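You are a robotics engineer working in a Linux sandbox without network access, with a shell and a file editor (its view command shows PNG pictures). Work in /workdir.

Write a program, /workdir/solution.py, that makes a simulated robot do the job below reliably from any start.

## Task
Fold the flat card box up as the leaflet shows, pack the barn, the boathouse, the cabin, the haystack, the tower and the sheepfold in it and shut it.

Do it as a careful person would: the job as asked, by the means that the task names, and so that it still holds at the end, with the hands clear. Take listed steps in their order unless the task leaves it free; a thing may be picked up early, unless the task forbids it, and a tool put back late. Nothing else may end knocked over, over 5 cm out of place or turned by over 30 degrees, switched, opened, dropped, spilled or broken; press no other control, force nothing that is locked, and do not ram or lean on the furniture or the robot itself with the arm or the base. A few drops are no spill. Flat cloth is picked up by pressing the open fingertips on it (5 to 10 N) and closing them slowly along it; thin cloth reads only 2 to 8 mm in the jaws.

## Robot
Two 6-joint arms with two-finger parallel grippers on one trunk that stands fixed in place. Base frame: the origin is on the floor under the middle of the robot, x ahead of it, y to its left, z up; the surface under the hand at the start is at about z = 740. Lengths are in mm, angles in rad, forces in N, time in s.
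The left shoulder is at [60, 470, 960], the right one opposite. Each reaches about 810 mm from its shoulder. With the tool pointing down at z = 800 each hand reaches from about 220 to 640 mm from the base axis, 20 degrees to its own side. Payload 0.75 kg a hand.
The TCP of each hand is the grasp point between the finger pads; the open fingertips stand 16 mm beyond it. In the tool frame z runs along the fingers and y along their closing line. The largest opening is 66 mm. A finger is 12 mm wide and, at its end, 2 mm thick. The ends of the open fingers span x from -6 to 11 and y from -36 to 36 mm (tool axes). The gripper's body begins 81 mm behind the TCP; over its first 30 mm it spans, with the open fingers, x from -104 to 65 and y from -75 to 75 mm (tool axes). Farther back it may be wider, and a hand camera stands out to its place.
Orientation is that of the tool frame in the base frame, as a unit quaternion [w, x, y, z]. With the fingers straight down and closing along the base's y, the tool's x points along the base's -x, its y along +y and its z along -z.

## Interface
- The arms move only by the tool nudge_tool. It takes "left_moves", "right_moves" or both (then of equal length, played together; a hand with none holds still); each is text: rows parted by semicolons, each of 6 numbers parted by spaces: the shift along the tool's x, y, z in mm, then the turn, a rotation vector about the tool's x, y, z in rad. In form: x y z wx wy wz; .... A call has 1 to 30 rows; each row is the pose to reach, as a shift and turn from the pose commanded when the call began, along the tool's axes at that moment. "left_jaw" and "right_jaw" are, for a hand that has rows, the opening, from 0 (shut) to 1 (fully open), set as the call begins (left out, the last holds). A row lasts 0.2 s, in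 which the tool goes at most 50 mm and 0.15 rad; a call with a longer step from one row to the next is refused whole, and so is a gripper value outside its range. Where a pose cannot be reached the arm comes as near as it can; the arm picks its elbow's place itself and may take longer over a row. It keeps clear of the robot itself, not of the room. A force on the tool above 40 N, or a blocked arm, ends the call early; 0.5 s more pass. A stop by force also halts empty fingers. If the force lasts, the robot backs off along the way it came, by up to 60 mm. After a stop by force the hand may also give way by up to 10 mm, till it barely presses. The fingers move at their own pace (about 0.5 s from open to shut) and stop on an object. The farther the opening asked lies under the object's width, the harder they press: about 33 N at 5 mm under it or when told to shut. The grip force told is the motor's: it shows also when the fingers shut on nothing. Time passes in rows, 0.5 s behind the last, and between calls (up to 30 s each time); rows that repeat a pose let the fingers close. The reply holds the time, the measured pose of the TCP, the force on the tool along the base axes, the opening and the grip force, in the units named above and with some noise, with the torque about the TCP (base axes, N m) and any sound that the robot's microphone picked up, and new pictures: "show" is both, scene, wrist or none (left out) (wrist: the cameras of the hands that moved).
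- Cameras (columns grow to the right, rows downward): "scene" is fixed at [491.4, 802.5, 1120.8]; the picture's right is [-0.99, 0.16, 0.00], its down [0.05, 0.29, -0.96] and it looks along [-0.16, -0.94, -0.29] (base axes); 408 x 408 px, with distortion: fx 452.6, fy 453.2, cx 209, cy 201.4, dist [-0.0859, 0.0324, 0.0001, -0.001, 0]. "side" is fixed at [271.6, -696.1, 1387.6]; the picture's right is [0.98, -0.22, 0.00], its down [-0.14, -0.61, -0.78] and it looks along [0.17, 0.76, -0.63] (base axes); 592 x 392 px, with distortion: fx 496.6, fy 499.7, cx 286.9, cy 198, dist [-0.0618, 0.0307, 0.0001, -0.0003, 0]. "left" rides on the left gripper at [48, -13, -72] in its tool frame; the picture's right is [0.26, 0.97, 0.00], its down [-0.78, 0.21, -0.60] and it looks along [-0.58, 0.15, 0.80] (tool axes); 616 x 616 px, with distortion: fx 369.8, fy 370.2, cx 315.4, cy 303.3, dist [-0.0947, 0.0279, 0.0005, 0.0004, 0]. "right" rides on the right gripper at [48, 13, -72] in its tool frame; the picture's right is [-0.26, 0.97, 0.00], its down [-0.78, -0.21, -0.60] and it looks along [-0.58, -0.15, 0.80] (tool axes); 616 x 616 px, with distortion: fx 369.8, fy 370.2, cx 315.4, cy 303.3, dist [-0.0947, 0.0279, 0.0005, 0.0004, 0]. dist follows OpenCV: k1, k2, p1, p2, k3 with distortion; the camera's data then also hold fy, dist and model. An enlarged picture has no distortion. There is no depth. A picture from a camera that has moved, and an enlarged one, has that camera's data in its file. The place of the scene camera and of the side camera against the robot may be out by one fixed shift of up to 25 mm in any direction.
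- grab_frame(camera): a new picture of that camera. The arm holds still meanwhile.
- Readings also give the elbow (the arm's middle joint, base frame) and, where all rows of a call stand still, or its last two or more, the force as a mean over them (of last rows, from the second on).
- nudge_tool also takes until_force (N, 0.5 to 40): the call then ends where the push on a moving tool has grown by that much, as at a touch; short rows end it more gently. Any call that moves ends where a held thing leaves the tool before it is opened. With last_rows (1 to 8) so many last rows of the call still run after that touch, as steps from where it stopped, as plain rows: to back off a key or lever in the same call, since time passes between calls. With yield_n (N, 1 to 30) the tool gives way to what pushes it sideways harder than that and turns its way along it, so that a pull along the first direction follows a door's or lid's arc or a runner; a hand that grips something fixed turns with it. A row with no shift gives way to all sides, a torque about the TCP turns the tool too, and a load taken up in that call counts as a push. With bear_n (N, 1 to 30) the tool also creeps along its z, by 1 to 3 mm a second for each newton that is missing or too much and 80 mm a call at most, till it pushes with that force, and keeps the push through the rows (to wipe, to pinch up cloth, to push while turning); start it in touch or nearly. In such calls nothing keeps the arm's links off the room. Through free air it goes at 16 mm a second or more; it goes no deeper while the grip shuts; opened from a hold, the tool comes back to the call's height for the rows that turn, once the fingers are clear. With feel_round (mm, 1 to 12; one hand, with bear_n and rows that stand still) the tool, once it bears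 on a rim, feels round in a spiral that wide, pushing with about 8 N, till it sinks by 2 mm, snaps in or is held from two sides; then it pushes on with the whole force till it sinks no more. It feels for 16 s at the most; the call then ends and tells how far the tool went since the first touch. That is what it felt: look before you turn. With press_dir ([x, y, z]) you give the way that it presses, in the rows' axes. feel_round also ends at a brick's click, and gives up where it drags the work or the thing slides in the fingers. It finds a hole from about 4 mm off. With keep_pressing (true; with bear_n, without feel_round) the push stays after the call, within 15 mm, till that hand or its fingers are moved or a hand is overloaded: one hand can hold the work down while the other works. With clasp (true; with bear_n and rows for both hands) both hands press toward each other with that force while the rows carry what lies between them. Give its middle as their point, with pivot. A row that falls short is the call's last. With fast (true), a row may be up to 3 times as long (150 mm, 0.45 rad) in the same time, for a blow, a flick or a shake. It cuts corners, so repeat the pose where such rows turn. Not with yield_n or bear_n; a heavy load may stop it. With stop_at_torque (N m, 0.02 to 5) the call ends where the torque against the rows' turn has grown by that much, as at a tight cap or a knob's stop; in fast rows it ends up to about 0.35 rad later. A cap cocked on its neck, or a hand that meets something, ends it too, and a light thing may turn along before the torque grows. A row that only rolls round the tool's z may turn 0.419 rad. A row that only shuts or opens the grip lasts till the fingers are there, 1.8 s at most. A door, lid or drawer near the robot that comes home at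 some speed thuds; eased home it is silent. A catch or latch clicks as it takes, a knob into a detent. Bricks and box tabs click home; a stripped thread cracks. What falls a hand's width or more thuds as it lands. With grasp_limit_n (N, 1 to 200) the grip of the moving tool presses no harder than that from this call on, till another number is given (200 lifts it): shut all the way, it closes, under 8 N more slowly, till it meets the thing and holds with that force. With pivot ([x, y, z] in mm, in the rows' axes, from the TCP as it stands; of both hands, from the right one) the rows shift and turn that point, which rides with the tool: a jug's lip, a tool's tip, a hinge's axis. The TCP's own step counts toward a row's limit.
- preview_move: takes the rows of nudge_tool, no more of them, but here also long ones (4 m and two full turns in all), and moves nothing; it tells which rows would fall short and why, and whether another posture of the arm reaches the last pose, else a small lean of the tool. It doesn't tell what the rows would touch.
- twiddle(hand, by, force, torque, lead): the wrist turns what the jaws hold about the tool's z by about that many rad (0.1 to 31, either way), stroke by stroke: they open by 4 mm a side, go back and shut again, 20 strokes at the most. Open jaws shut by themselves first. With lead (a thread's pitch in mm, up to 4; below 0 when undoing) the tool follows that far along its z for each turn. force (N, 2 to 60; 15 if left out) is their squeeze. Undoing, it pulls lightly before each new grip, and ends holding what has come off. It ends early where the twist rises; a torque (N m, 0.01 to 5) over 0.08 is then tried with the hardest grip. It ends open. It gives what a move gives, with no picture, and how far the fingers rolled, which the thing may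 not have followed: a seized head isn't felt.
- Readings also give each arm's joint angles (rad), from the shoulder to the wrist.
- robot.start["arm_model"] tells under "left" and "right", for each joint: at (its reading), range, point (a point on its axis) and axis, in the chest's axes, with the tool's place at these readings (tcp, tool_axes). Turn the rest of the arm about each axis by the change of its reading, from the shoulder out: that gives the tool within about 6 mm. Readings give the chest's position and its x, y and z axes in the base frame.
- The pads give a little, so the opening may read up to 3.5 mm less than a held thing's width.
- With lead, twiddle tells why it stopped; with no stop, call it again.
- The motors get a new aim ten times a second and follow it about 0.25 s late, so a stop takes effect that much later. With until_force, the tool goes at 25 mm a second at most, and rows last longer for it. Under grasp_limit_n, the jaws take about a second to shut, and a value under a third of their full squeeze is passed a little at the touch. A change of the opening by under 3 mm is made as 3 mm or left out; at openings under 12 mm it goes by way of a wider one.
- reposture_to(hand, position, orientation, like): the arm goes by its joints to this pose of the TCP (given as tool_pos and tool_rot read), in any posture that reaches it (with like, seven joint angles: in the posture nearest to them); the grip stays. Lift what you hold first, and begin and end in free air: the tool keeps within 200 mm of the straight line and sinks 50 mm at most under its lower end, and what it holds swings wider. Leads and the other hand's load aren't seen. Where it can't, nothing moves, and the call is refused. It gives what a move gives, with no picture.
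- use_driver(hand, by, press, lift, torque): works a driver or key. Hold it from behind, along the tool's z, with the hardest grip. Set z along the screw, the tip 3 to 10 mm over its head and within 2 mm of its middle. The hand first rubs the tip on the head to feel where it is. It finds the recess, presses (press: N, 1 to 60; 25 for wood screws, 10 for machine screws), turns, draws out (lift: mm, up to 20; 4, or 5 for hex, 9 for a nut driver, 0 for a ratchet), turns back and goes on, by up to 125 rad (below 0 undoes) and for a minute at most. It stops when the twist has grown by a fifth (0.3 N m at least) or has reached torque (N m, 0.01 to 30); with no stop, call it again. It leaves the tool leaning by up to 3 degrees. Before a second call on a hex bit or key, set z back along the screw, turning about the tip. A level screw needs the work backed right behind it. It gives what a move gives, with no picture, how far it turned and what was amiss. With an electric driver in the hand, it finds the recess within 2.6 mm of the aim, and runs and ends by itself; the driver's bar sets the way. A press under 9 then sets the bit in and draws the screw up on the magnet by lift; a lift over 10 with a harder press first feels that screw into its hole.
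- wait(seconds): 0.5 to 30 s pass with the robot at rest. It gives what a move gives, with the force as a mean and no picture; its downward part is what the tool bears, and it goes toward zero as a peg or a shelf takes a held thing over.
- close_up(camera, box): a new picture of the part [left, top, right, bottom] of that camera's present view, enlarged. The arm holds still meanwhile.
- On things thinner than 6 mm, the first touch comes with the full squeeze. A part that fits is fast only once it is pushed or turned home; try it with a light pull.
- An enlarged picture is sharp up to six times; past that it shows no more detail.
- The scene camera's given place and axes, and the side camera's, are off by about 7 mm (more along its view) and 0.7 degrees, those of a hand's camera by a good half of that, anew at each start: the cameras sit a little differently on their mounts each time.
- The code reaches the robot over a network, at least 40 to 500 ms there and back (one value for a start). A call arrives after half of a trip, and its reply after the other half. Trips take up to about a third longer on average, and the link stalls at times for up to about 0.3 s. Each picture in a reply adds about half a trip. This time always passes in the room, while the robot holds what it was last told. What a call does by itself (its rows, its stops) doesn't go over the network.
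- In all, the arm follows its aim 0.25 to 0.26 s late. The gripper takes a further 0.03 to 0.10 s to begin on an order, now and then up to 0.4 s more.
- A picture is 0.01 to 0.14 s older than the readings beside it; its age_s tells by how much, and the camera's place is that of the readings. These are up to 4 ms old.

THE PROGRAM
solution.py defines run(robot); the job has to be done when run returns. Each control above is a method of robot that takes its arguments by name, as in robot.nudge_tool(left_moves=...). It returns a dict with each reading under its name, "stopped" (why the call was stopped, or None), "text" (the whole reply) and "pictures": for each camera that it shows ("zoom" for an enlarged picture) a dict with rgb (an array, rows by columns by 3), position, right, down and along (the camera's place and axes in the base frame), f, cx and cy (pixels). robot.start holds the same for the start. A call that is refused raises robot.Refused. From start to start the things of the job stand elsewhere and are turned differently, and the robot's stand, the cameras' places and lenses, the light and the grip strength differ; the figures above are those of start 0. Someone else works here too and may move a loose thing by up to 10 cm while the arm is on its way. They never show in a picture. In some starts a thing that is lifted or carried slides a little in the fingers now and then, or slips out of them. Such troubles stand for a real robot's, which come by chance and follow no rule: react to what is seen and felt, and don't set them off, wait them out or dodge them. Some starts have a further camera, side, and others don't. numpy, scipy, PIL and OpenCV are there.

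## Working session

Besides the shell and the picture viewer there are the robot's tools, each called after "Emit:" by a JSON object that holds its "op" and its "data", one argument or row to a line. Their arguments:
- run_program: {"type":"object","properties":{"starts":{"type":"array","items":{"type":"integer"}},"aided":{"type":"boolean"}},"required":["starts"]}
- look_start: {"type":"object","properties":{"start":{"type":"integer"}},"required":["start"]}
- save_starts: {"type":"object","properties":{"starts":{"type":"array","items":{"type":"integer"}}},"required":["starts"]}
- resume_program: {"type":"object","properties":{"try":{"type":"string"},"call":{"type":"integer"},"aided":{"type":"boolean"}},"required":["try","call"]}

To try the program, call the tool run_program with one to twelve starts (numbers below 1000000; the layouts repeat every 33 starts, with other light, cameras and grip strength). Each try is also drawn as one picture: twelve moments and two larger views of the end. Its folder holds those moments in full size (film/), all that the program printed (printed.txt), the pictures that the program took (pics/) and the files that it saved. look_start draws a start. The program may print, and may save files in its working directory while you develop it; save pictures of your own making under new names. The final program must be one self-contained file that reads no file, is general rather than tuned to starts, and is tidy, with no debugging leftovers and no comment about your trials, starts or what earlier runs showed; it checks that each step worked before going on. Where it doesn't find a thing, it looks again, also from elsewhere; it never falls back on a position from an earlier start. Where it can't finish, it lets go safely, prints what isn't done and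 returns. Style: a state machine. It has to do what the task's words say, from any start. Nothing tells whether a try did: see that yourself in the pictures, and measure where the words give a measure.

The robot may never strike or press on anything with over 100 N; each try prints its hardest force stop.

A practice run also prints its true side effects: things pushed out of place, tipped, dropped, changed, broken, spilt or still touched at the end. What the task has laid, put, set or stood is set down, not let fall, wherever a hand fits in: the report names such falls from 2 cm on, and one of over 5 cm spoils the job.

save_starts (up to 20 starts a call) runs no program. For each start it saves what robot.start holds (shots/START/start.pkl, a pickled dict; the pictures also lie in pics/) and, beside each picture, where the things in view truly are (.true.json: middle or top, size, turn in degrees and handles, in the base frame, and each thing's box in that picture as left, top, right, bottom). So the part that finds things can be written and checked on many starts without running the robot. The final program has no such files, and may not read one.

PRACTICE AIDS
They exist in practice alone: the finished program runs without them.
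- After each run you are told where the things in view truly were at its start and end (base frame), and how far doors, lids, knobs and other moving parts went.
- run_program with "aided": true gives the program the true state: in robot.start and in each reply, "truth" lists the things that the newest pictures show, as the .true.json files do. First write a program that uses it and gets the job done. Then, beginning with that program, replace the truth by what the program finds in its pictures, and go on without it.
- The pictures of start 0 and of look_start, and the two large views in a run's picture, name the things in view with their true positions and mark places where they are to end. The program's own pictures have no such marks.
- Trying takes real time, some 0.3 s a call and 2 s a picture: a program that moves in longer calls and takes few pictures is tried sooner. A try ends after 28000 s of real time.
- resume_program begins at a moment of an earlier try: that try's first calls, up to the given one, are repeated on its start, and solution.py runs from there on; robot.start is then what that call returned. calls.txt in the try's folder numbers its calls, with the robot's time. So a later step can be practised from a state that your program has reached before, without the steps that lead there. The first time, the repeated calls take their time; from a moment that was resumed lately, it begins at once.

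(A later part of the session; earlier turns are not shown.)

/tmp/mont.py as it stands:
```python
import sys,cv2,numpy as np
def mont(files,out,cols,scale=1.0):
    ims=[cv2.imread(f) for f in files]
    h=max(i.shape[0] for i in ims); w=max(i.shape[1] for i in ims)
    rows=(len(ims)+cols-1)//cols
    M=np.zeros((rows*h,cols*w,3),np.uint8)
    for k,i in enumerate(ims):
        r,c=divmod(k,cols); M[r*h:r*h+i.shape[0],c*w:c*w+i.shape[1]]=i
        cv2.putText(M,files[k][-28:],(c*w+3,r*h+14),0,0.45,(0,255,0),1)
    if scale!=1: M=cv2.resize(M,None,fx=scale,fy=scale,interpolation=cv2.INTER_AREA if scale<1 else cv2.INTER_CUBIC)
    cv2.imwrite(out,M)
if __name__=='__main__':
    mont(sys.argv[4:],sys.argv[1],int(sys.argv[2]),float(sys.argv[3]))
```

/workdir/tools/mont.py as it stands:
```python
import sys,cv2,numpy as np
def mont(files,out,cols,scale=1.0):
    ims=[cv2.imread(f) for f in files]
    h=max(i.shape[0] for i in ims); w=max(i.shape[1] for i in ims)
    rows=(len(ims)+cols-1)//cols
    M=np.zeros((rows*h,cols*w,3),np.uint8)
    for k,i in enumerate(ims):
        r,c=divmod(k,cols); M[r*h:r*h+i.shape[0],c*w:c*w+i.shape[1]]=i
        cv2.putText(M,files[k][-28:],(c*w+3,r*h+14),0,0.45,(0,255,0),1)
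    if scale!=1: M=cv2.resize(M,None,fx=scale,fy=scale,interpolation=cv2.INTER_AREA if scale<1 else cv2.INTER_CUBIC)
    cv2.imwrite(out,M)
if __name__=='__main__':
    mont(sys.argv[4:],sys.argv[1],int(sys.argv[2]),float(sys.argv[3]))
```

View /workdir/v/a.png

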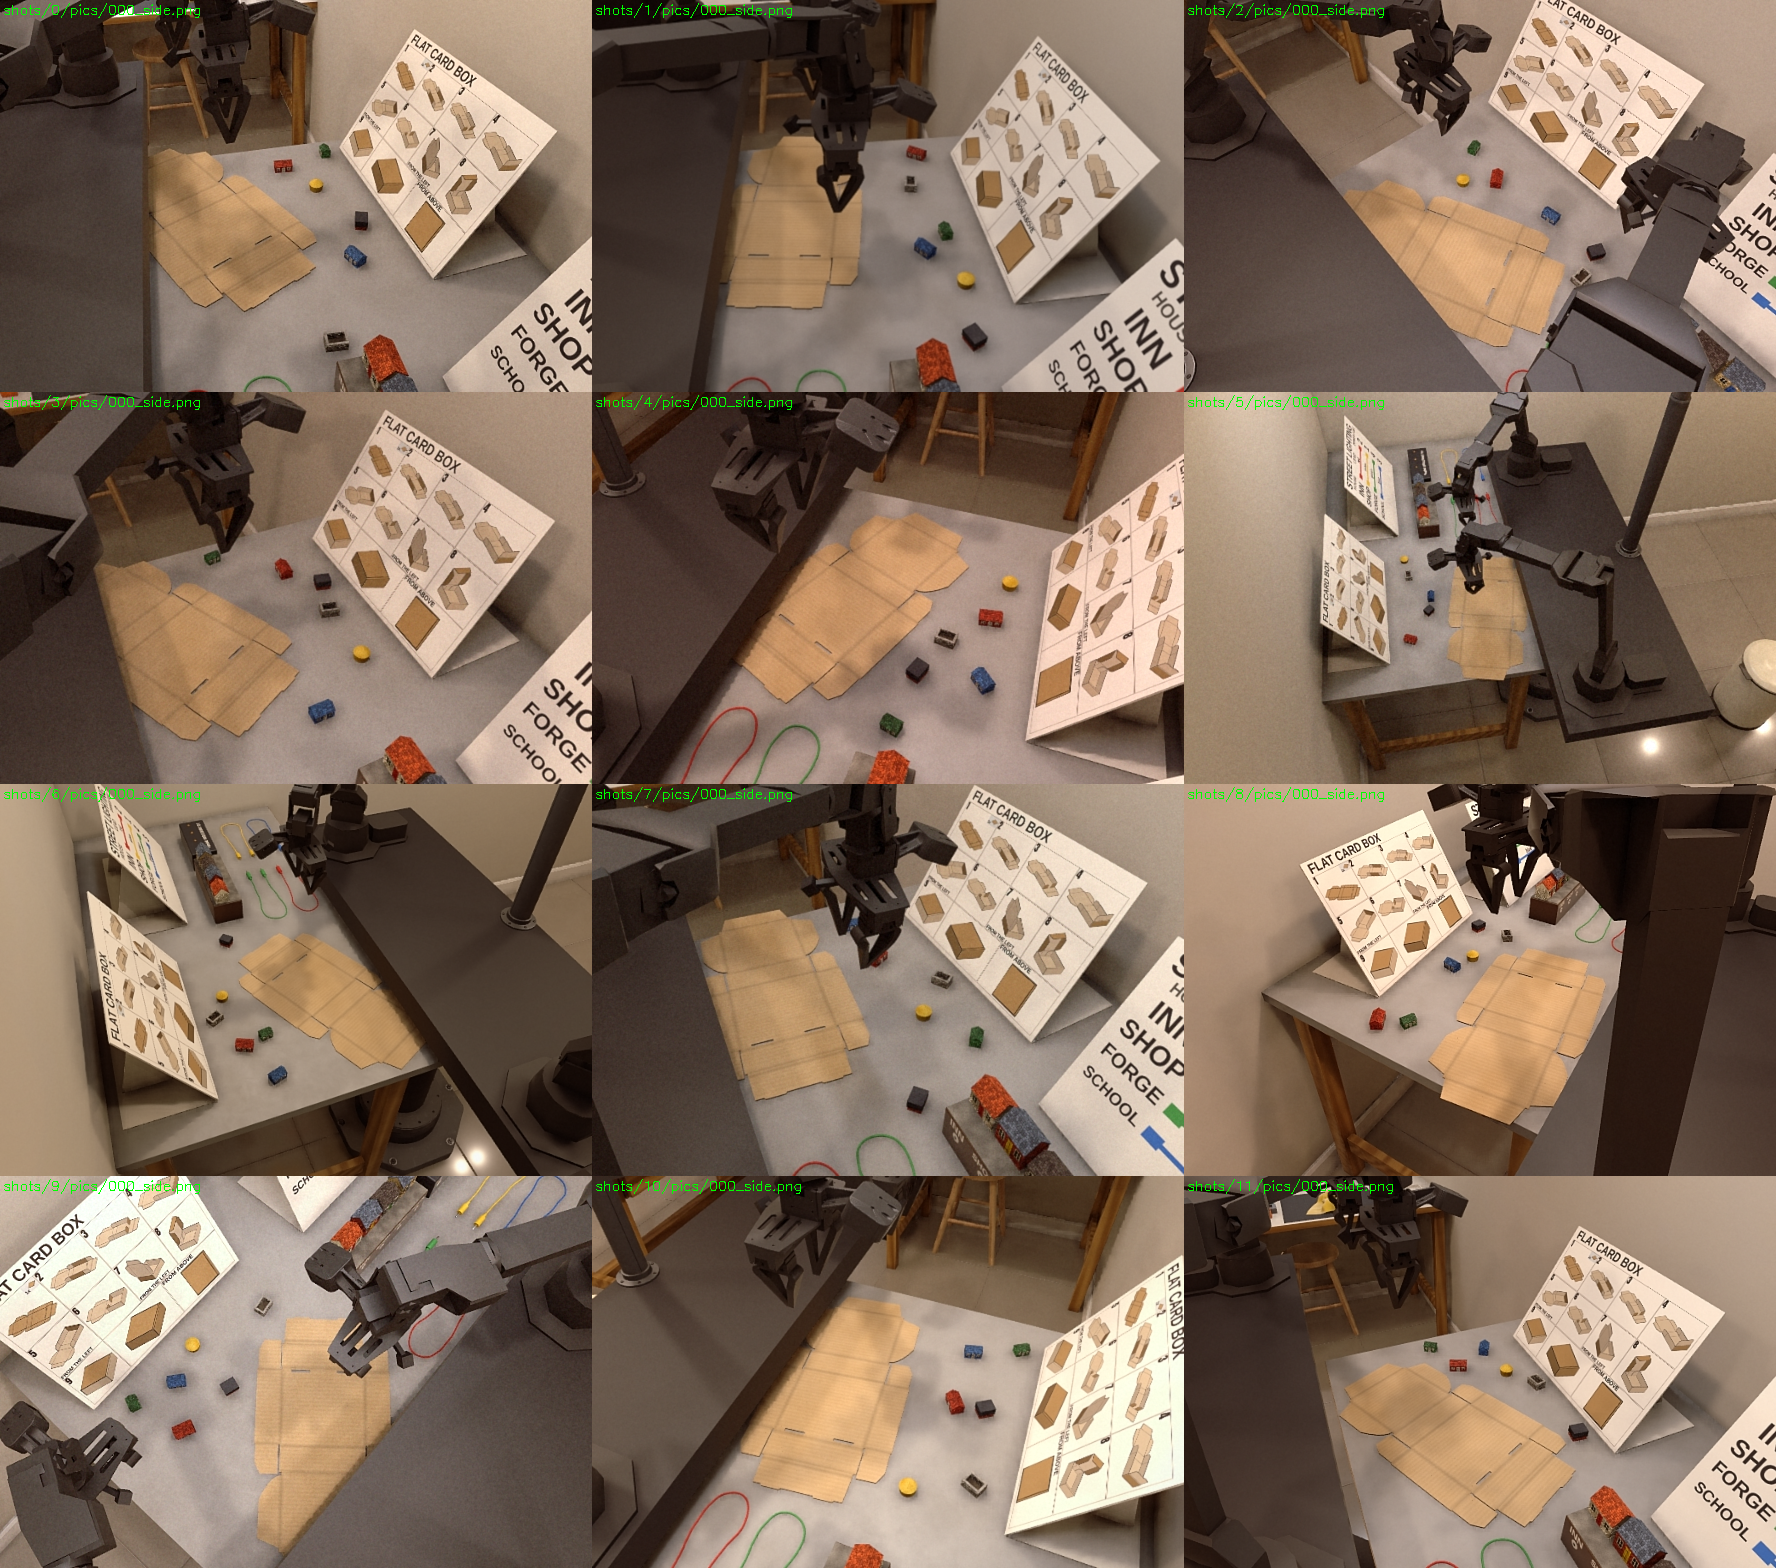

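```bash
cd /workdir; cat > /tmp/geo.py <<'E'
import json,glob,pickle,numpy as np
acc={}
for s in range(40):
    th={}
    for f in glob.glob(f'shots/{s}/pics/*.true.json'):
        for t in json.load(open(f))['things']: th[t['name']]=t
    b=th['flat card box']; a=np.radians(b['yaw']); R=np.array([[np.cos(a),np.sin(a),0],[-np.sin(a),np.cos(a),0],[0,0,1]])
    c=np.array(b['centre']); c[2]=740
    for n,t in th.items():
        if n.startswith('flat card box '):
            e=acc.setdefault(n,{})
            for k in('centre','pivot','top'):
                if k in t: e.setdefault(k,[]).append(R@(np.array(t[k])-c))
            if 'axis' in t: e.setdefault('axis',[]).append(R@np.array(t['axis']))
            if 'handles' in t: e.setdefault('handles',[]).append(R@(np.array(t['handles'][0])-c))
            if 'shut_open' in t: e.setdefault('so',[]).append(t['shut_open'])
for n,e in acc.items():
    print(n,{k:(np.round(np.mean(v,0),1).tolist()) for k,v in e.items()},len(e.get('centre',[])))
E
python3 /tmp/geo.py
cat > solution.py <<'E'
import numpy as np
def run(robot):
    r=robot.close_up(camera='side',box=[330,20,570,280])
    r=robot.close_up(camera='left',box=[60,350,330,616])
    r=robot.close_up(camera='right',box=[330,290,600,560])
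    print(r.keys())
    print(r['text'])
    print(dir(robot))
E
```

```text
flat card box inside {'top': [0.1, 1.7, 3.0]} 0
flat card box back wall {'centre': [0.1, 101.3, 1.0], 'pivot': [0.2, 76.7, 1.0], 'axis': [1.0, -0.0, 0.0], 'so': [90.0, 0.0]} 36
flat card box wall top {'centre': [-0.1, -129.1, 1.0], 'pivot': [0.0, -125.6, 1.0], 'axis': [-1.0, -0.0, 0.0], 'so': [90.0, 0.0]} 31
flat card box inner wall {'centre': [-0.1, -156.6, 1.0], 'pivot': [0.0, -132.4, 1.0], 'axis': [-1.0, 0.0, 0.0], 'handles': [-0.1, -172.8, 1.0], 'so': [90.0, 0.0]} 32
flat card box front wall {'centre': [-0.0, -101.3, 1.0], 'pivot': [-0.1, -76.6, 1.0], 'axis': [-1.0, -0.0, 0.0], 'so': [90.0, 0.0]} 30
flat card box left front ear {'centre': [-106.1, -102.3, 1.0], 'pivot': [-106.6, -73.1, 1.0], 'axis': [-1.0, -0.0, 0.0], 'handles': [-96.3, -125.1, 1.0], 'so': [90.0, 0.0]} 17
flat card box lid {'centre': [0.2, 197.2, 1.0], 'pivot': [0.1, 125.7, 1.0], 'axis': [1.0, -0.0, 0.0], 'so': [90.0, 0.0]} 29
flat card box right back ear {'centre': [106.0, 100.7, 1.0], 'pivot': [106.8, 73.3, 1.0], 'axis': [1.0, 0.0, 0.0], 'handles': [101.8, 121.6, 1.0], 'so': [90.0, 0.0]} 27
flat card box right lid wing {'centre': [96.0, 200.3, 1.0], 'pivot': [77.5, 197.3, 1.0], 'axis': [-0.0, -1.0, 0.0], 'handles': [110.4, 211.5, 1.0], 'so': [90.0, 0.0]} 25
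flat card box right front ear {'centre': [105.9, -102.6, 1.0], 'pivot': [106.6, -73.5, 1.0], 'axis': [-1.0, 0.0, 0.0], 'handles': [101.5, -125.4, 1.0], 'so': [90.0, 0.0]} 23
flat card box right side {'centre': [106.1, -0.1, 1.0], 'pivot': [81.6, 0.0, 1.0], 'axis': [-0.0, -1.0, 0.0], 'so': [90.0, 0.0]} 18
flat card box left back ear {'centre': [-105.7, 101.0, 1.0], 'pivot': [-106.4, 73.4, 1.0], 'axis': [1.0, -0.0, 0.0], 'handles': [-95.8, 121.9, 1.0], 'so': [90.0, 0.0]} 11
flat card box left lid wing {'centre': [-95.4, 200.6, 1.0], 'pivot': [-76.7, 197.4, 1.0], 'axis': [0.0, 1.0, 0.0], 'handles': [-109.7, 211.9, 1.0], 'so': [90.0, 0.0]} 12
flat card box left side {'centre': [-105.9, 0.1, 1.0], 'pivot': [-81.4, 0.0, 1.0], 'axis': [0.0, 1.0, 0.0], 'so': [90.0, 0.0]} 10
flat card box lid flap {'centre': [-0.1, 288.8, 1.0], 'pivot': [0.0, 268.6, 1.0], 'axis': [1.0, -0.0, 0.0], 'handles': [0.1, 301.9, 1.0], 'so': [90.0, 0.0]} 12
```

Emit:
{"op": "run_program", "data": {
  "starts": [0],
  "aided": true
}}

```text
start 0: the program ran to its end; ended at 1 s after 3 calls; force stops 0; side effects: none; picture: runs/004_start0/film.png
truly, at the start (base frame, mm): flat card box middle [306.0, -4.0, 741.0], turned 26.0 degrees; barn middle [461.0, 165.0, 752.0], turned 174.0 degrees; flat card box inside top [305.0, -3.0, 743.0], turned 26.0 degrees; boathouse middle [525.0, -130.0, 752.0], turned 114.0 degrees; cabin middle [565.0, 200.0, 751.0], turned 87.0 degrees; haystack middle [512.0, 82.0, 752.0], turned 174.0 degrees; tower middle [565.0, -45.0, 751.0], turned 71.0 degrees; sheepfold middle [441.0, -287.0, 748.0], turned 175.0 degrees; flat card box back wall middle [261.0, 87.0, 741.0], turned to -0.0 degrees (shut 90.0, open 0.0); flat card box wall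 top middle [363.0, -120.0, 741.0], turned to -0.0 degrees (shut 90.0, open 0.0); flat card box inner wall middle [375.0, -144.0, 741.0], turned to -0.0 degrees (shut 90.0, open 0.0); flat card box front wall middle [351.0, -95.0, 741.0], turned to -0.0 degrees (shut 90.0, open 0.0); flat card box left front ear middle [256.0, -143.0, 741.0], turned to -0.0 degrees (shut 90.0, open 0.0); flat card box lid middle [218.0, 173.0, 741.0], turned to -0.0 degrees (shut 90.0, open 0.0); flat card box right back ear middle [356.0, 133.0, 741.0], turned to 0.0 degrees (shut 90.0, open 0.0); flat card box right lid wing middle [302.0, 218.0, 741.0], turned to 0.0 degrees (shut 90.0, open 0.0)
truly, at the end (base frame, mm): flat card box middle [306.0, -4.0, 741.0], turned 26.0 degrees; barn middle [461.0, 165.0, 752.0], turned 174.0 degrees; flat card box inside top [305.0, -3.0, 743.0], turned 26.0 degrees; boathouse middle [525.0, -130.0, 752.0], turned 114.0 degrees; cabin middle [565.0, 200.0, 751.0], turned 87.0 degrees; haystack middle [512.0, 82.0, 752.0], turned 174.0 degrees; tower middle [565.0, -45.0, 751.0], turned 71.0 degrees; sheepfold middle [441.0, -287.0, 748.0], turned 175.0 degrees; flat card box back wall middle [261.0, 87.0, 741.0], turned to -0.0 degrees (shut 90.0, open 0.0); flat card box wall top middle [363.0, -120.0, 741.0], turned to -0.0 degrees (shut 90.0, open 0.0); flat card box inner wall middle [375.0, -144.0, 741.0], turned to -0.0 degrees (shut 90.0, open 0.0); flat card box front wall middle [351.0, -95.0, 741.0], turned to -0.0 degrees (shut 90.0, open 0.0); flat card box left front ear middle [256.0, -143.0, 741.0], turned to -0.0 degrees (shut 90.0, open 0.0); flat card box lid middle [218.0, 173.0, 741.0], turned to -0.0 degrees (shut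 90.0, open 0.0); flat card box right back ear middle [356.0, 133.0, 741.0], turned to 0.0 degrees (shut 90.0, open 0.0); flat card box right lid wing middle [302.0, 218.0, 741.0], turned to 0.0 degrees (shut 90.0, open 0.0)
truly, parts that move: flat card box back wall turns from 90 (shut) to 0 (open) degrees: -0 at the start, -0 to -0 on the way, -0 at the end; flat card box wall top turns from 90 (shut) to 0 (open) degrees: -0 at the start, -0 to -0 on the way, -0 at the end; flat card box inner wall turns from 90 (shut) to 0 (open) degrees: -0 at the start, -0 to -0 on the way, -0 at the end; flat card box front wall turns from 90 (shut) to 0 (open) degrees: -0 at the start, -0 to -0 on the way, -0 at the end; flat card box left front ear turns from 90 (shut) to 0 (open) degrees: -0 at the start, -0 to -0 on the way, -0 at the end; flat card box lid turns from 90 (shut) to 0 (open) degrees: -0 at the start, -0 to -0 on the way, -0 at the end; flat card box right back ear turns from 90 (shut) to 0 (open) degrees: 0 at the start, 0 to 0 on the way, 0 at the end; flat card box right lid wing turns from 90 (shut) to 0 (open) degrees: 0 at the start, 0 to 0 on the way, 0 at the end
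dict_keys(['stopped', 'text', '2.11 times; it has an f, cx and cy of its own', 'truth', 'pictures'])
2.11 times; it has an f, cx and cy of its own
['Refused', '__class__', '__delattr__', '__dict__', '__dir__', '__doc__', '__eq__', '__firstlineno__', '__format__', '__ge__', '__getattr__', '__getattribute__', '__getstate__', '__gt__', '__hash__', '__init__', '__init_subclass__', '__le__', '__lt__', '__module__', '__ne__', '__new__', '__reduce__', '__reduce_ex__', '__repr__', '__setattr__', '__sizeof__', '__static_attributes__', '__str__', '__subclasshook__', '__weakref__', '_answer', '_n', 'start']
```

```bash
cd /workdir; ls -R runs/004_start0; cat runs/004_start0/calls.txt; python3 tools/mont.py v/a.png 3 1 runs/004_start0/pics/*zoom*.png
```

```text
runs/004_start0:
calls.txt
film
film.png
pics
printed.txt
solution.py

runs/004_start0/film:
00_0s.png
01_0s.png
02_0s.png
03_0s.png
04_0s.png
05_0s.png
06_1s.png
07_1s.png
08_1s.png
09_1s.png
10_1s.png
11_1s.png

runs/004_start0/pics:
000_left.json
000_left.png
000_right.json
000_right.png
000_scene.json
000_scene.png
000_side.json
000_side.png
001_zoom.json
001_zoom.png
002_zoom.json
002_zoom.png
003_zoom.json
003_zoom.png
1 0.1 s close_up
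2 0.3 s close_up
3 0.5 s close_up
```

View /workdir/v/a.png

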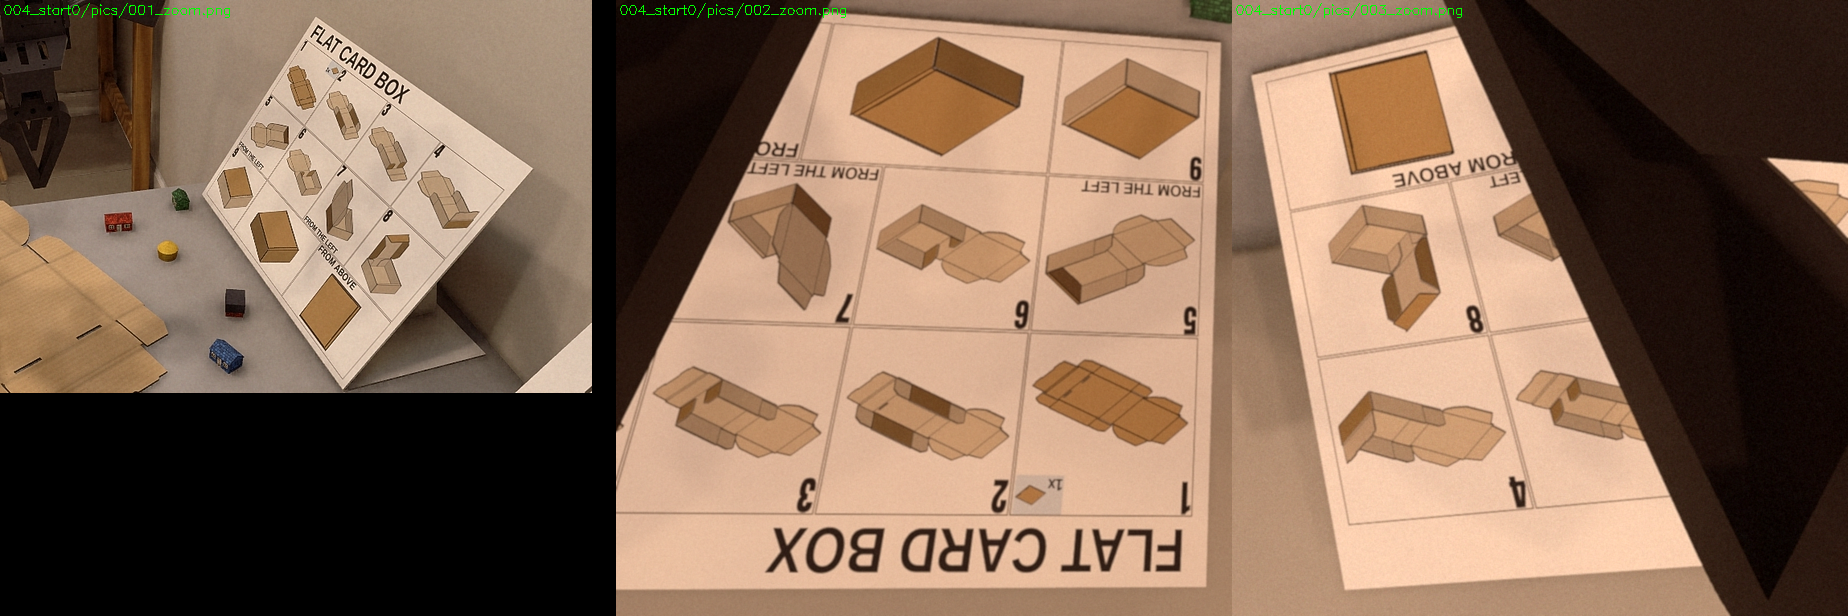

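```bash
cd /workdir; cat > solution.py <<'E'
import numpy as np
from scipy.spatial.transform import Rotation as Rot
def q2R(q): return Rot.from_quat([q[1],q[2],q[3],q[0]]).as_matrix()
def R2q(R):
    q=Rot.from_matrix(R).as_quat(); return [float(q[3]),float(q[0]),float(q[1]),float(q[2])]
def run(robot):
    D=np.diag([-1.,1,-1])
    r=robot.reposture_to(hand='right',position=[330,-300,1050],orientation=R2q(D))
    print(r['text'])
    R=Rot.from_euler('y',-15,degrees=True).as_matrix()@D
    R=Rot.from_euler('z',-15,degrees=True).as_matrix()@R
    r=robot.reposture_to(hand='left',position=[400,80,1000],orientation=R2q(R))
    print(r['text'])
    r=robot.grab_frame(camera='left')
    for b in ([150,150,330,330],[290,150,470,330],[150,280,330,460],[290,280,470,460]):
        robot.close_up(camera='left',box=b)
E
```

```text
(no output)
```

Emit:
{"op": "run_program", "data": {
  "starts": [0],
  "aided": true
}}

```text
start 0: the program ran to its end; ended at 4 s after 7 calls; force stops 0; side effects: none; picture: runs/005_start0/film.png
truly, at the start (base frame, mm): flat card box middle [306.0, -4.0, 741.0], turned 26.0 degrees; barn middle [461.0, 165.0, 752.0], turned 174.0 degrees; flat card box inside top [305.0, -3.0, 743.0], turned 26.0 degrees; boathouse middle [525.0, -130.0, 752.0], turned 114.0 degrees; cabin middle [565.0, 200.0, 751.0], turned 87.0 degrees; haystack middle [512.0, 82.0, 752.0], turned 174.0 degrees; tower middle [565.0, -45.0, 751.0], turned 71.0 degrees; sheepfold middle [441.0, -287.0, 748.0], turned 175.0 degrees; flat card box back wall middle [261.0, 87.0, 741.0], turned to -0.0 degrees (shut 90.0, open 0.0); flat card box wall top middle [363.0, -120.0, 741.0], turned to -0.0 degrees (shut 90.0, open 0.0); flat card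 box inner wall middle [375.0, -144.0, 741.0], turned to -0.0 degrees (shut 90.0, open 0.0); flat card box front wall middle [351.0, -95.0, 741.0], turned to -0.0 degrees (shut 90.0, open 0.0); flat card box left front ear middle [256.0, -143.0, 741.0], turned to -0.0 degrees (shut 90.0, open 0.0); flat card box lid middle [218.0, 173.0, 741.0], turned to -0.0 degrees (shut 90.0, open 0.0); flat card box right back ear middle [356.0, 133.0, 741.0], turned to 0.0 degrees (shut 90.0, open 0.0); flat card box right lid wing middle [302.0, 218.0, 741.0], turned to 0.0 degrees (shut 90.0, open 0.0)
truly, at the end (base frame, mm): flat card box middle [306.0, -4.0, 741.0], turned 26.0 degrees; barn middle [461.0, 165.0, 752.0], turned 174.0 degrees; flat card box inside top [305.0, -3.0, 743.0], turned 26.0 degrees; boathouse middle [525.0, -130.0, 752.0], turned 114.0 degrees; cabin middle [565.0, 200.0, 751.0], turned 87.0 degrees; haystack middle [512.0, 82.0, 752.0], turned 174.0 degrees; tower middle [565.0, -45.0, 751.0], turned 71.0 degrees; sheepfold middle [441.0, -287.0, 748.0], turned 175.0 degrees; flat card box right side middle [401.0, 43.0, 741.0], turned to -0.0 degrees (shut 90.0, open 0.0); flat card box right back ear middle [356.0, 133.0, 741.0], turned to 0.0 degrees (shut 90.0, open 0.0); flat card box back wall middle [261.0, 87.0, 741.0], turned to -0.0 degrees (shut 90.0, open 0.0); flat card box right front ear middle [446.0, -49.0, 741.0], turned to -0.0 degrees (shut 90.0, open 0.0); flat card box right lid wing middle [302.0, 218.0, 741.0], turned to 0.0 degrees (shut 90.0, open 0.0); flat card box front wall middle [351.0, -95.0, 741.0], turned to -0.0 degrees (shut 90.0, open 0.0); green lead middle [323.0, -408.0, 742.0]; flat card box lid middle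 [218.0, 173.0, 741.0], turned to -0.0 degrees (shut 90.0, open 0.0)
truly, parts that move: flat card box back wall turns from 90 (shut) to 0 (open) degrees: -0 at the start, -0 to -0 on the way, -0 at the end; flat card box wall top turns from 90 (shut) to 0 (open) degrees: -0 at the start, -0 to -0 on the way, -0 at the end; flat card box inner wall turns from 90 (shut) to 0 (open) degrees: -0 at the start, -0 to -0 on the way, -0 at the end; flat card box front wall turns from 90 (shut) to 0 (open) degrees: -0 at the start, -0 to -0 on the way, -0 at the end; flat card box left front ear turns from 90 (shut) to 0 (open) degrees: -0 at the start, -0 to -0 on the way, -0 at the end; flat card box lid turns from 90 (shut) to 0 (open) degrees: -0 at the start, -0 to -0 on the way, -0 at the end; flat card box right back ear turns from 90 (shut) to 0 (open) degrees: 0 at the start, 0 to 0 on the way, 0 at the end; flat card box right lid wing turns from 90 (shut) to 0 (open) degrees: 0 at the start, 0 to 0 on the way, 0 at the end
time: 1.3
left_tool_pos: [270.0, 105.8, 1062.9]
left_tool_rot: [-0.004, 0.001, 1.0, 0.005]
left_ft_force: [0.7, -0.3, 1.0]
left_torque: [0.07, 0.05, 0.0]
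left_gripper_width: 66.0
left_gripper_force: 0.1
left_joint angles: [1.047, 0.22, 0.0, 1.274, 0.002, 1.66, 1.045]
left_elbow: [122.0, 363.0, 1240.1]
right_tool_pos: [331.2, -296.6, 1041.7]
right_tool_rot: [-0.012, 0.002, 1.0, -0.007]
right_ft_force: [2.6, 2.4, 0.4]
right_torque: [0.02, 0.07, -0.01]
right_gripper_width: 66.0
right_gripper_force: 0.0
right_joint angles: [0.569, -0.103, 0.0, 1.751, 0.002, 1.522, 0.571]
right_elbow: [83.9, -455.1, 1265.1]
chest position: [0.1, -0.0, 960.1]
chest axes: [[1.0, 0.0, 0.0], [0.0, 1.0, 0.0], [0.0, 0.0, 1.0]]
time: 2.5
left_tool_pos: [395.2, 82.6, 992.6]
left_tool_rot: [0.119, 0.13, 0.984, -0.01]
left_ft_force: [-2.7, 4.4, -0.9]
left_torque: [0.04, 0.06, 0.01]
left_gripper_width: 66.0
left_gripper_force: 0.0
left_joint angles: [0.918, 0.419, 0.0, 1.23, -0.161, 1.312, 0.682]
left_elbow: [167.1, 329.9, 1209.9]
right_tool_pos: [331.1, -297.8, 1041.2]
right_tool_rot: [-0.012, 0.001, 1.0, -0.007]
right_ft_force: [2.3, 1.9, 1.1]
right_torque: [-0.01, 0.05, -0.02]
right_gripper_width: 66.0
right_gripper_force: 0.1
right_joint angles: [0.565, -0.105, 0.0, 1.754, 0.002, 1.52, 0.565]
right_elbow: [83.0, -455.0, 1264.9]
chest position: [0.1, -0.0, 960.1]
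chest axes: [[1.0, 0.0, 0.0], [0.0, 1.0, 0.0], [0.0, 0.0, 1.0]]
```

```bash
cd /workdir; ls runs/005_start0/pics; python3 - <<'E'
import cv2,glob,numpy as np
fs=sorted(glob.glob('runs/005_start0/pics/*zoom.png'))
ims=[cv2.rotate(cv2.imread(f),cv2.ROTATE_180) for f in fs]
l=cv2.imread(sorted(glob.glob('runs/005_start0/pics/*left.png'))[-1])
M=np.vstack([np.hstack([ims[3],ims[2],l]),np.hstack([ims[1],ims[0],l*0])])
cv2.imwrite('v/a.png',M)
E
```

```text
000_left.json
000_left.png
000_right.json
000_right.png
000_scene.json
000_scene.png
000_side.json
000_side.png
003_left.json
003_left.png
004_zoom.json
004_zoom.png
005_zoom.json
005_zoom.png
006_zoom.json
006_zoom.png
007_zoom.json
007_zoom.png
```

View /workdir/v/a.png

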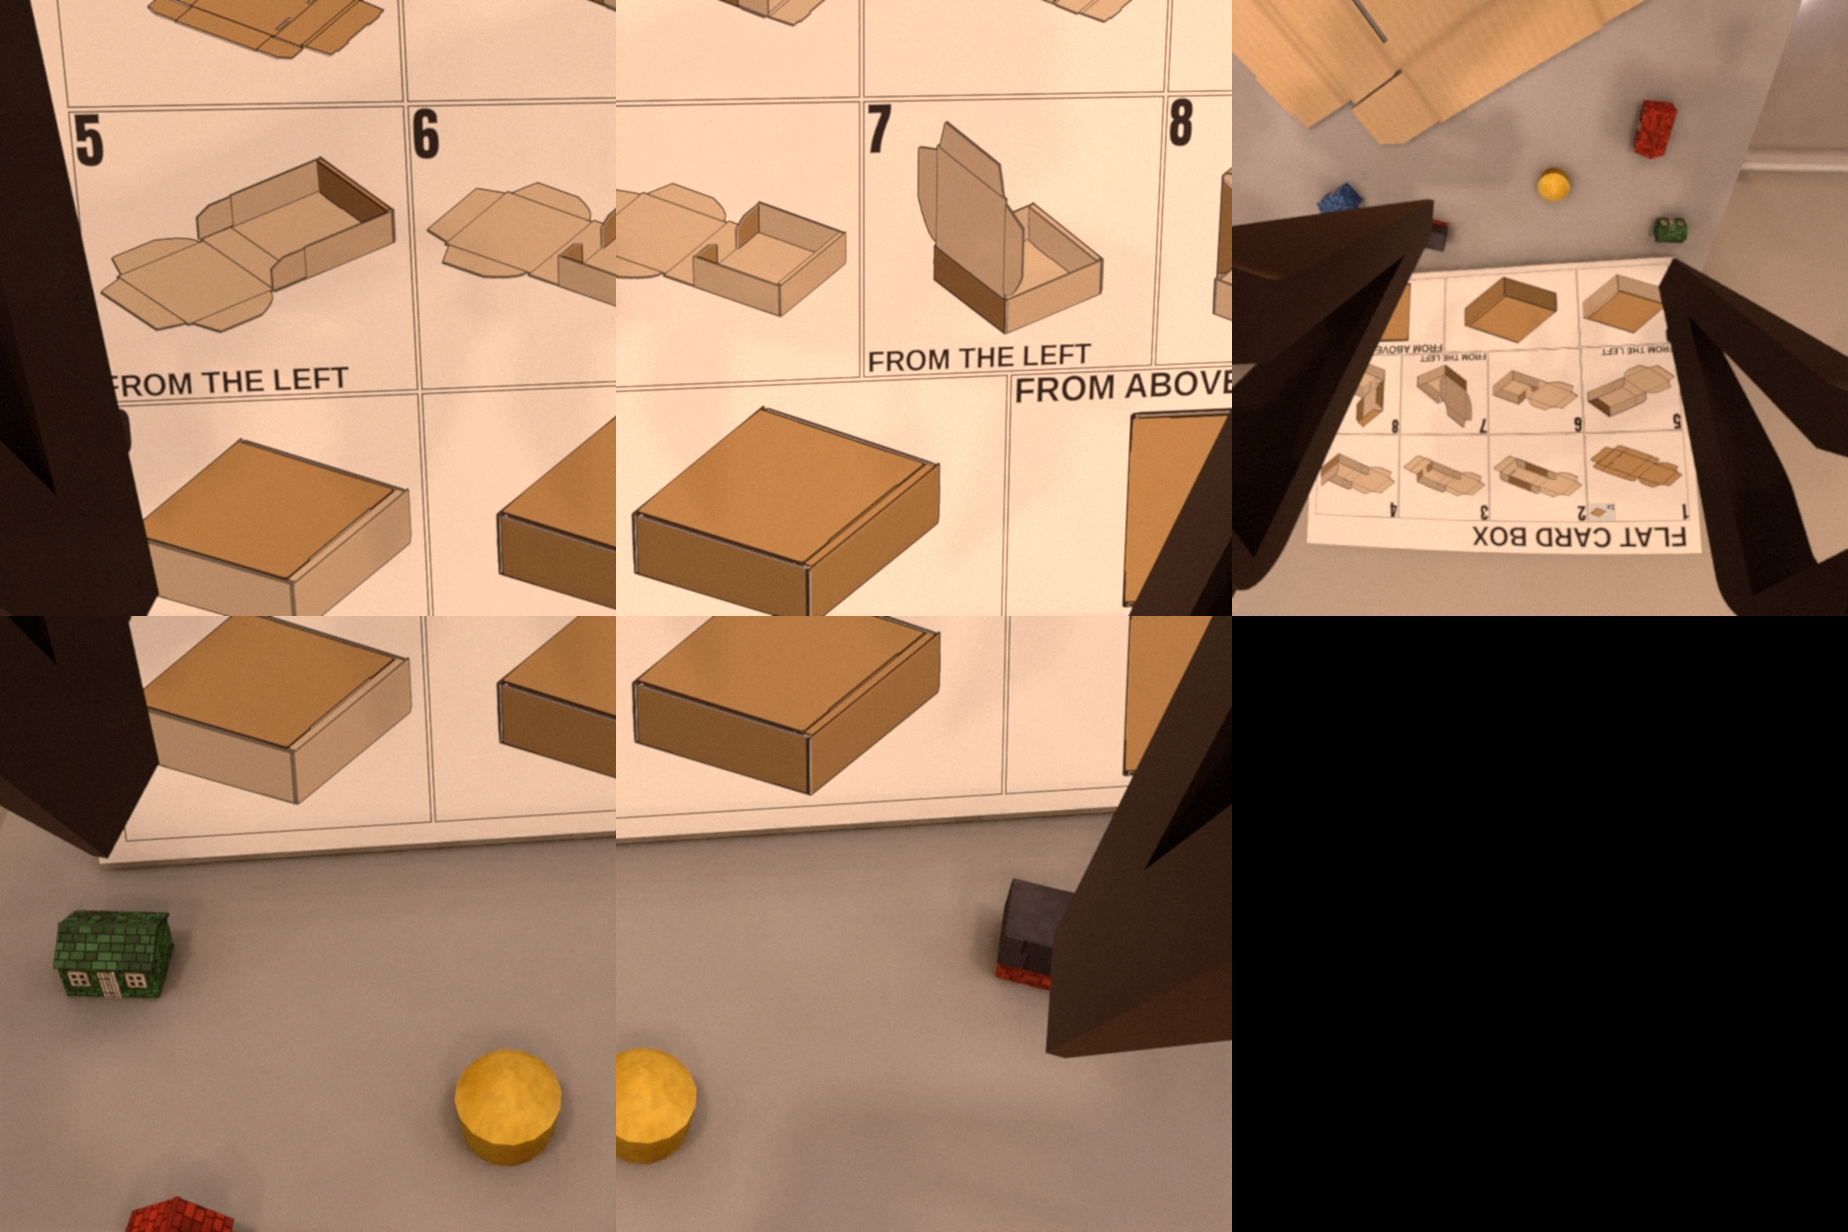

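```bash
cd /workdir; cat > solution.py <<'E'
import numpy as np
from scipy.spatial.transform import Rotation as Rot
def q2R(q): return Rot.from_quat([q[1],q[2],q[3],q[0]]).as_matrix()
def R2q(R):
    q=Rot.from_matrix(R).as_quat(); return [float(q[3]),float(q[0]),float(q[1]),float(q[2])]
def run(robot):
    D=np.diag([-1.,1,-1])
    r=robot.reposture_to(hand='right',position=[330,-300,1050],orientation=R2q(D))
    R=Rot.from_euler('y',-15,degrees=True).as_matrix()@D
    R=Rot.from_euler('z',-15,degrees=True).as_matrix()@R
    r=robot.reposture_to(hand='left',position=[400,50,1000],orientation=R2q(R))
    r=robot.grab_frame(camera='left')
    for b in ([320,390,500,570],[200,390,340,530],[100,390,240,530],[110,340,230,460]):
        robot.close_up(camera='left',box=b)
    R=Rot.from_euler('y',25,degrees=True).as_matrix()@D
    r=robot.reposture_to(hand='left',position=[330,30,1050],orientation=R2q(R))
    r=robot.grab_frame(camera='left')
    r=robot.grab_frame(camera='scene')
    r=robot.grab_frame(camera='side')
E
```

```text
(no output)
```

Emit:
{"op": "run_program", "data": {
  "starts": [12]
}}

```text
start 12: the program crashed; ended at 5 s after 8 calls; force stops 0; side effects: none; picture: runs/006_start12/film.png
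truly, at the start (base frame, mm): flat card box middle [383.0, -34.0, 741.0], turned 3.0 degrees; barn middle [566.0, 57.0, 752.0], turned 108.0 degrees; flat card box inside top [383.0, -32.0, 743.0], turned 3.0 degrees; boathouse middle [581.0, -50.0, 752.0], turned 137.0 degrees; cabin middle [560.0, 119.0, 751.0], turned -20.0 degrees; haystack middle [566.0, 204.0, 752.0], turned 23.0 degrees; tower middle [548.0, -189.0, 751.0], turned -15.0 degrees; sheepfold middle [478.0, -300.0, 748.0], turned 115.0 degrees; flat card box lid middle [373.0, 163.0, 741.0], turned to 0.0 degrees (shut 90.0, open 0.0); flat card box left lid wing middle [277.0, 162.0, 741.0], turned to 0.0 degrees (shut 90.0, open 0.0); flat card box back wall middle [378.0, 67.0, 741.0], turned to -0.0 degrees (shut 90.0, open 0.0); flat card box left front ear middle [282.0, -141.0, 741.0], turned to -0.0 degrees (shut 90.0, open 0.0); flat card box left back ear middle [272.0, 62.0, 741.0], turned to 0.0 degrees (shut 90.0, open 0.0); flat card box wall top middle [389.0, -163.0, 741.0], turned to -0.0 degrees (shut 90.0, open 0.0); flat card box front wall middle [388.0, -135.0, 741.0], turned to -0.0 degrees (shut 90.0, open 0.0); flat card box inner wall middle [390.0, -190.0, 741.0], turned to 0.0 degrees (shut 90.0, open 0.0)
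truly, at the end (base frame, mm): flat card box middle [383.0, -34.0, 741.0], turned 3.0 degrees; barn middle [566.0, 57.0, 752.0], turned 108.0 degrees; flat card box inside top [383.0, -32.0, 743.0], turned 3.0 degrees; boathouse middle [581.0, -50.0, 752.0], turned 137.0 degrees; cabin middle [560.0, 119.0, 751.0], turned -20.0 degrees; haystack middle [566.0, 204.0, 752.0], turned 23.0 degrees; tower middle [548.0, -189.0, 751.0], turned -15.0 degrees; sheepfold middle [478.0, -300.0, 748.0], turned 115.0 degrees; flat card box back wall middle [378.0, 67.0, 741.0], turned to -0.0 degrees (shut 90.0, open 0.0); flat card box right back ear middle [484.0, 72.0, 741.0], turned to 0.0 degrees (shut 90.0, open 0.0); flat card box lid middle [373.0, 163.0, 741.0], turned to 0.0 degrees (shut 90.0, open 0.0); flat card box right side middle [489.0, -29.0, 741.0], turned to -0.0 degrees (shut 90.0, open 0.0); flat card box left back ear middle [272.0, 62.0, 741.0], turned to 0.0 degrees (shut 90.0, open 0.0); flat card box right lid wing middle [469.0, 171.0, 741.0], turned to 0.0 degrees (shut 90.0, open 0.0); flat card box left side middle [277.0, -39.0, 741.0], turned to -0.0 degrees (shut 90.0, open 0.0); flat card box left lid wing middle [277.0, 162.0, 741.0], turned to 0.0 degrees (shut 90.0, open 0.0)
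truly, parts that move: flat card box lid turns from 90 (shut) to 0 (open) degrees: 0 at the start, 0 to 0 on the way, 0 at the end; flat card box left lid wing turns from 90 (shut) to 0 (open) degrees: 0 at the start, 0 to 0 on the way, 0 at the end; flat card box back wall turns from 90 (shut) to 0 (open) degrees: -0 at the start, -0 to -0 on the way, -0 at the end; flat card box left front ear turns from 90 (shut) to 0 (open) degrees: -0 at the start, -0 to -0 on the way, -0 at the end; flat card box left back ear turns from 90 (shut) to 0 (open) degrees: 0 at the start, 0 to 0 on the way, 0 at the end; flat card box wall top turns from 90 (shut) to 0 (open) degrees: -0 at the start, -0 to -0 on the way, -0 at the end; flat card box front wall turns from 90 (shut) to 0 (open) degrees: -0 at the start, -0 to -0 on the way, -0 at the end; flat card box inner wall turns from 90 (shut) to 0 (open) degrees: 0 at the start, 0 to 0 on the way, 0 at the end
Traceback (most recent call last):
  File "solution.py", line 16, in run
    r=robot.reposture_to(hand='left',position=[330,30,1050],orientation=R2q(R))
Refused: it found no way there; nothing moved
```

```bash
cd /workdir; python3 - <<'E'
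import cv2,glob,numpy as np
fs=sorted(glob.glob('runs/006_start12/pics/*zoom.png'))
ims=[cv2.rotate(cv2.imread(f),cv2.ROTATE_180) for f in fs]
M=np.vstack([np.hstack([ims[0],ims[1]]),np.hstack([ims[2],ims[3]])])
cv2.imwrite('v/a.png',M)
E
```

```text
(no output)
```

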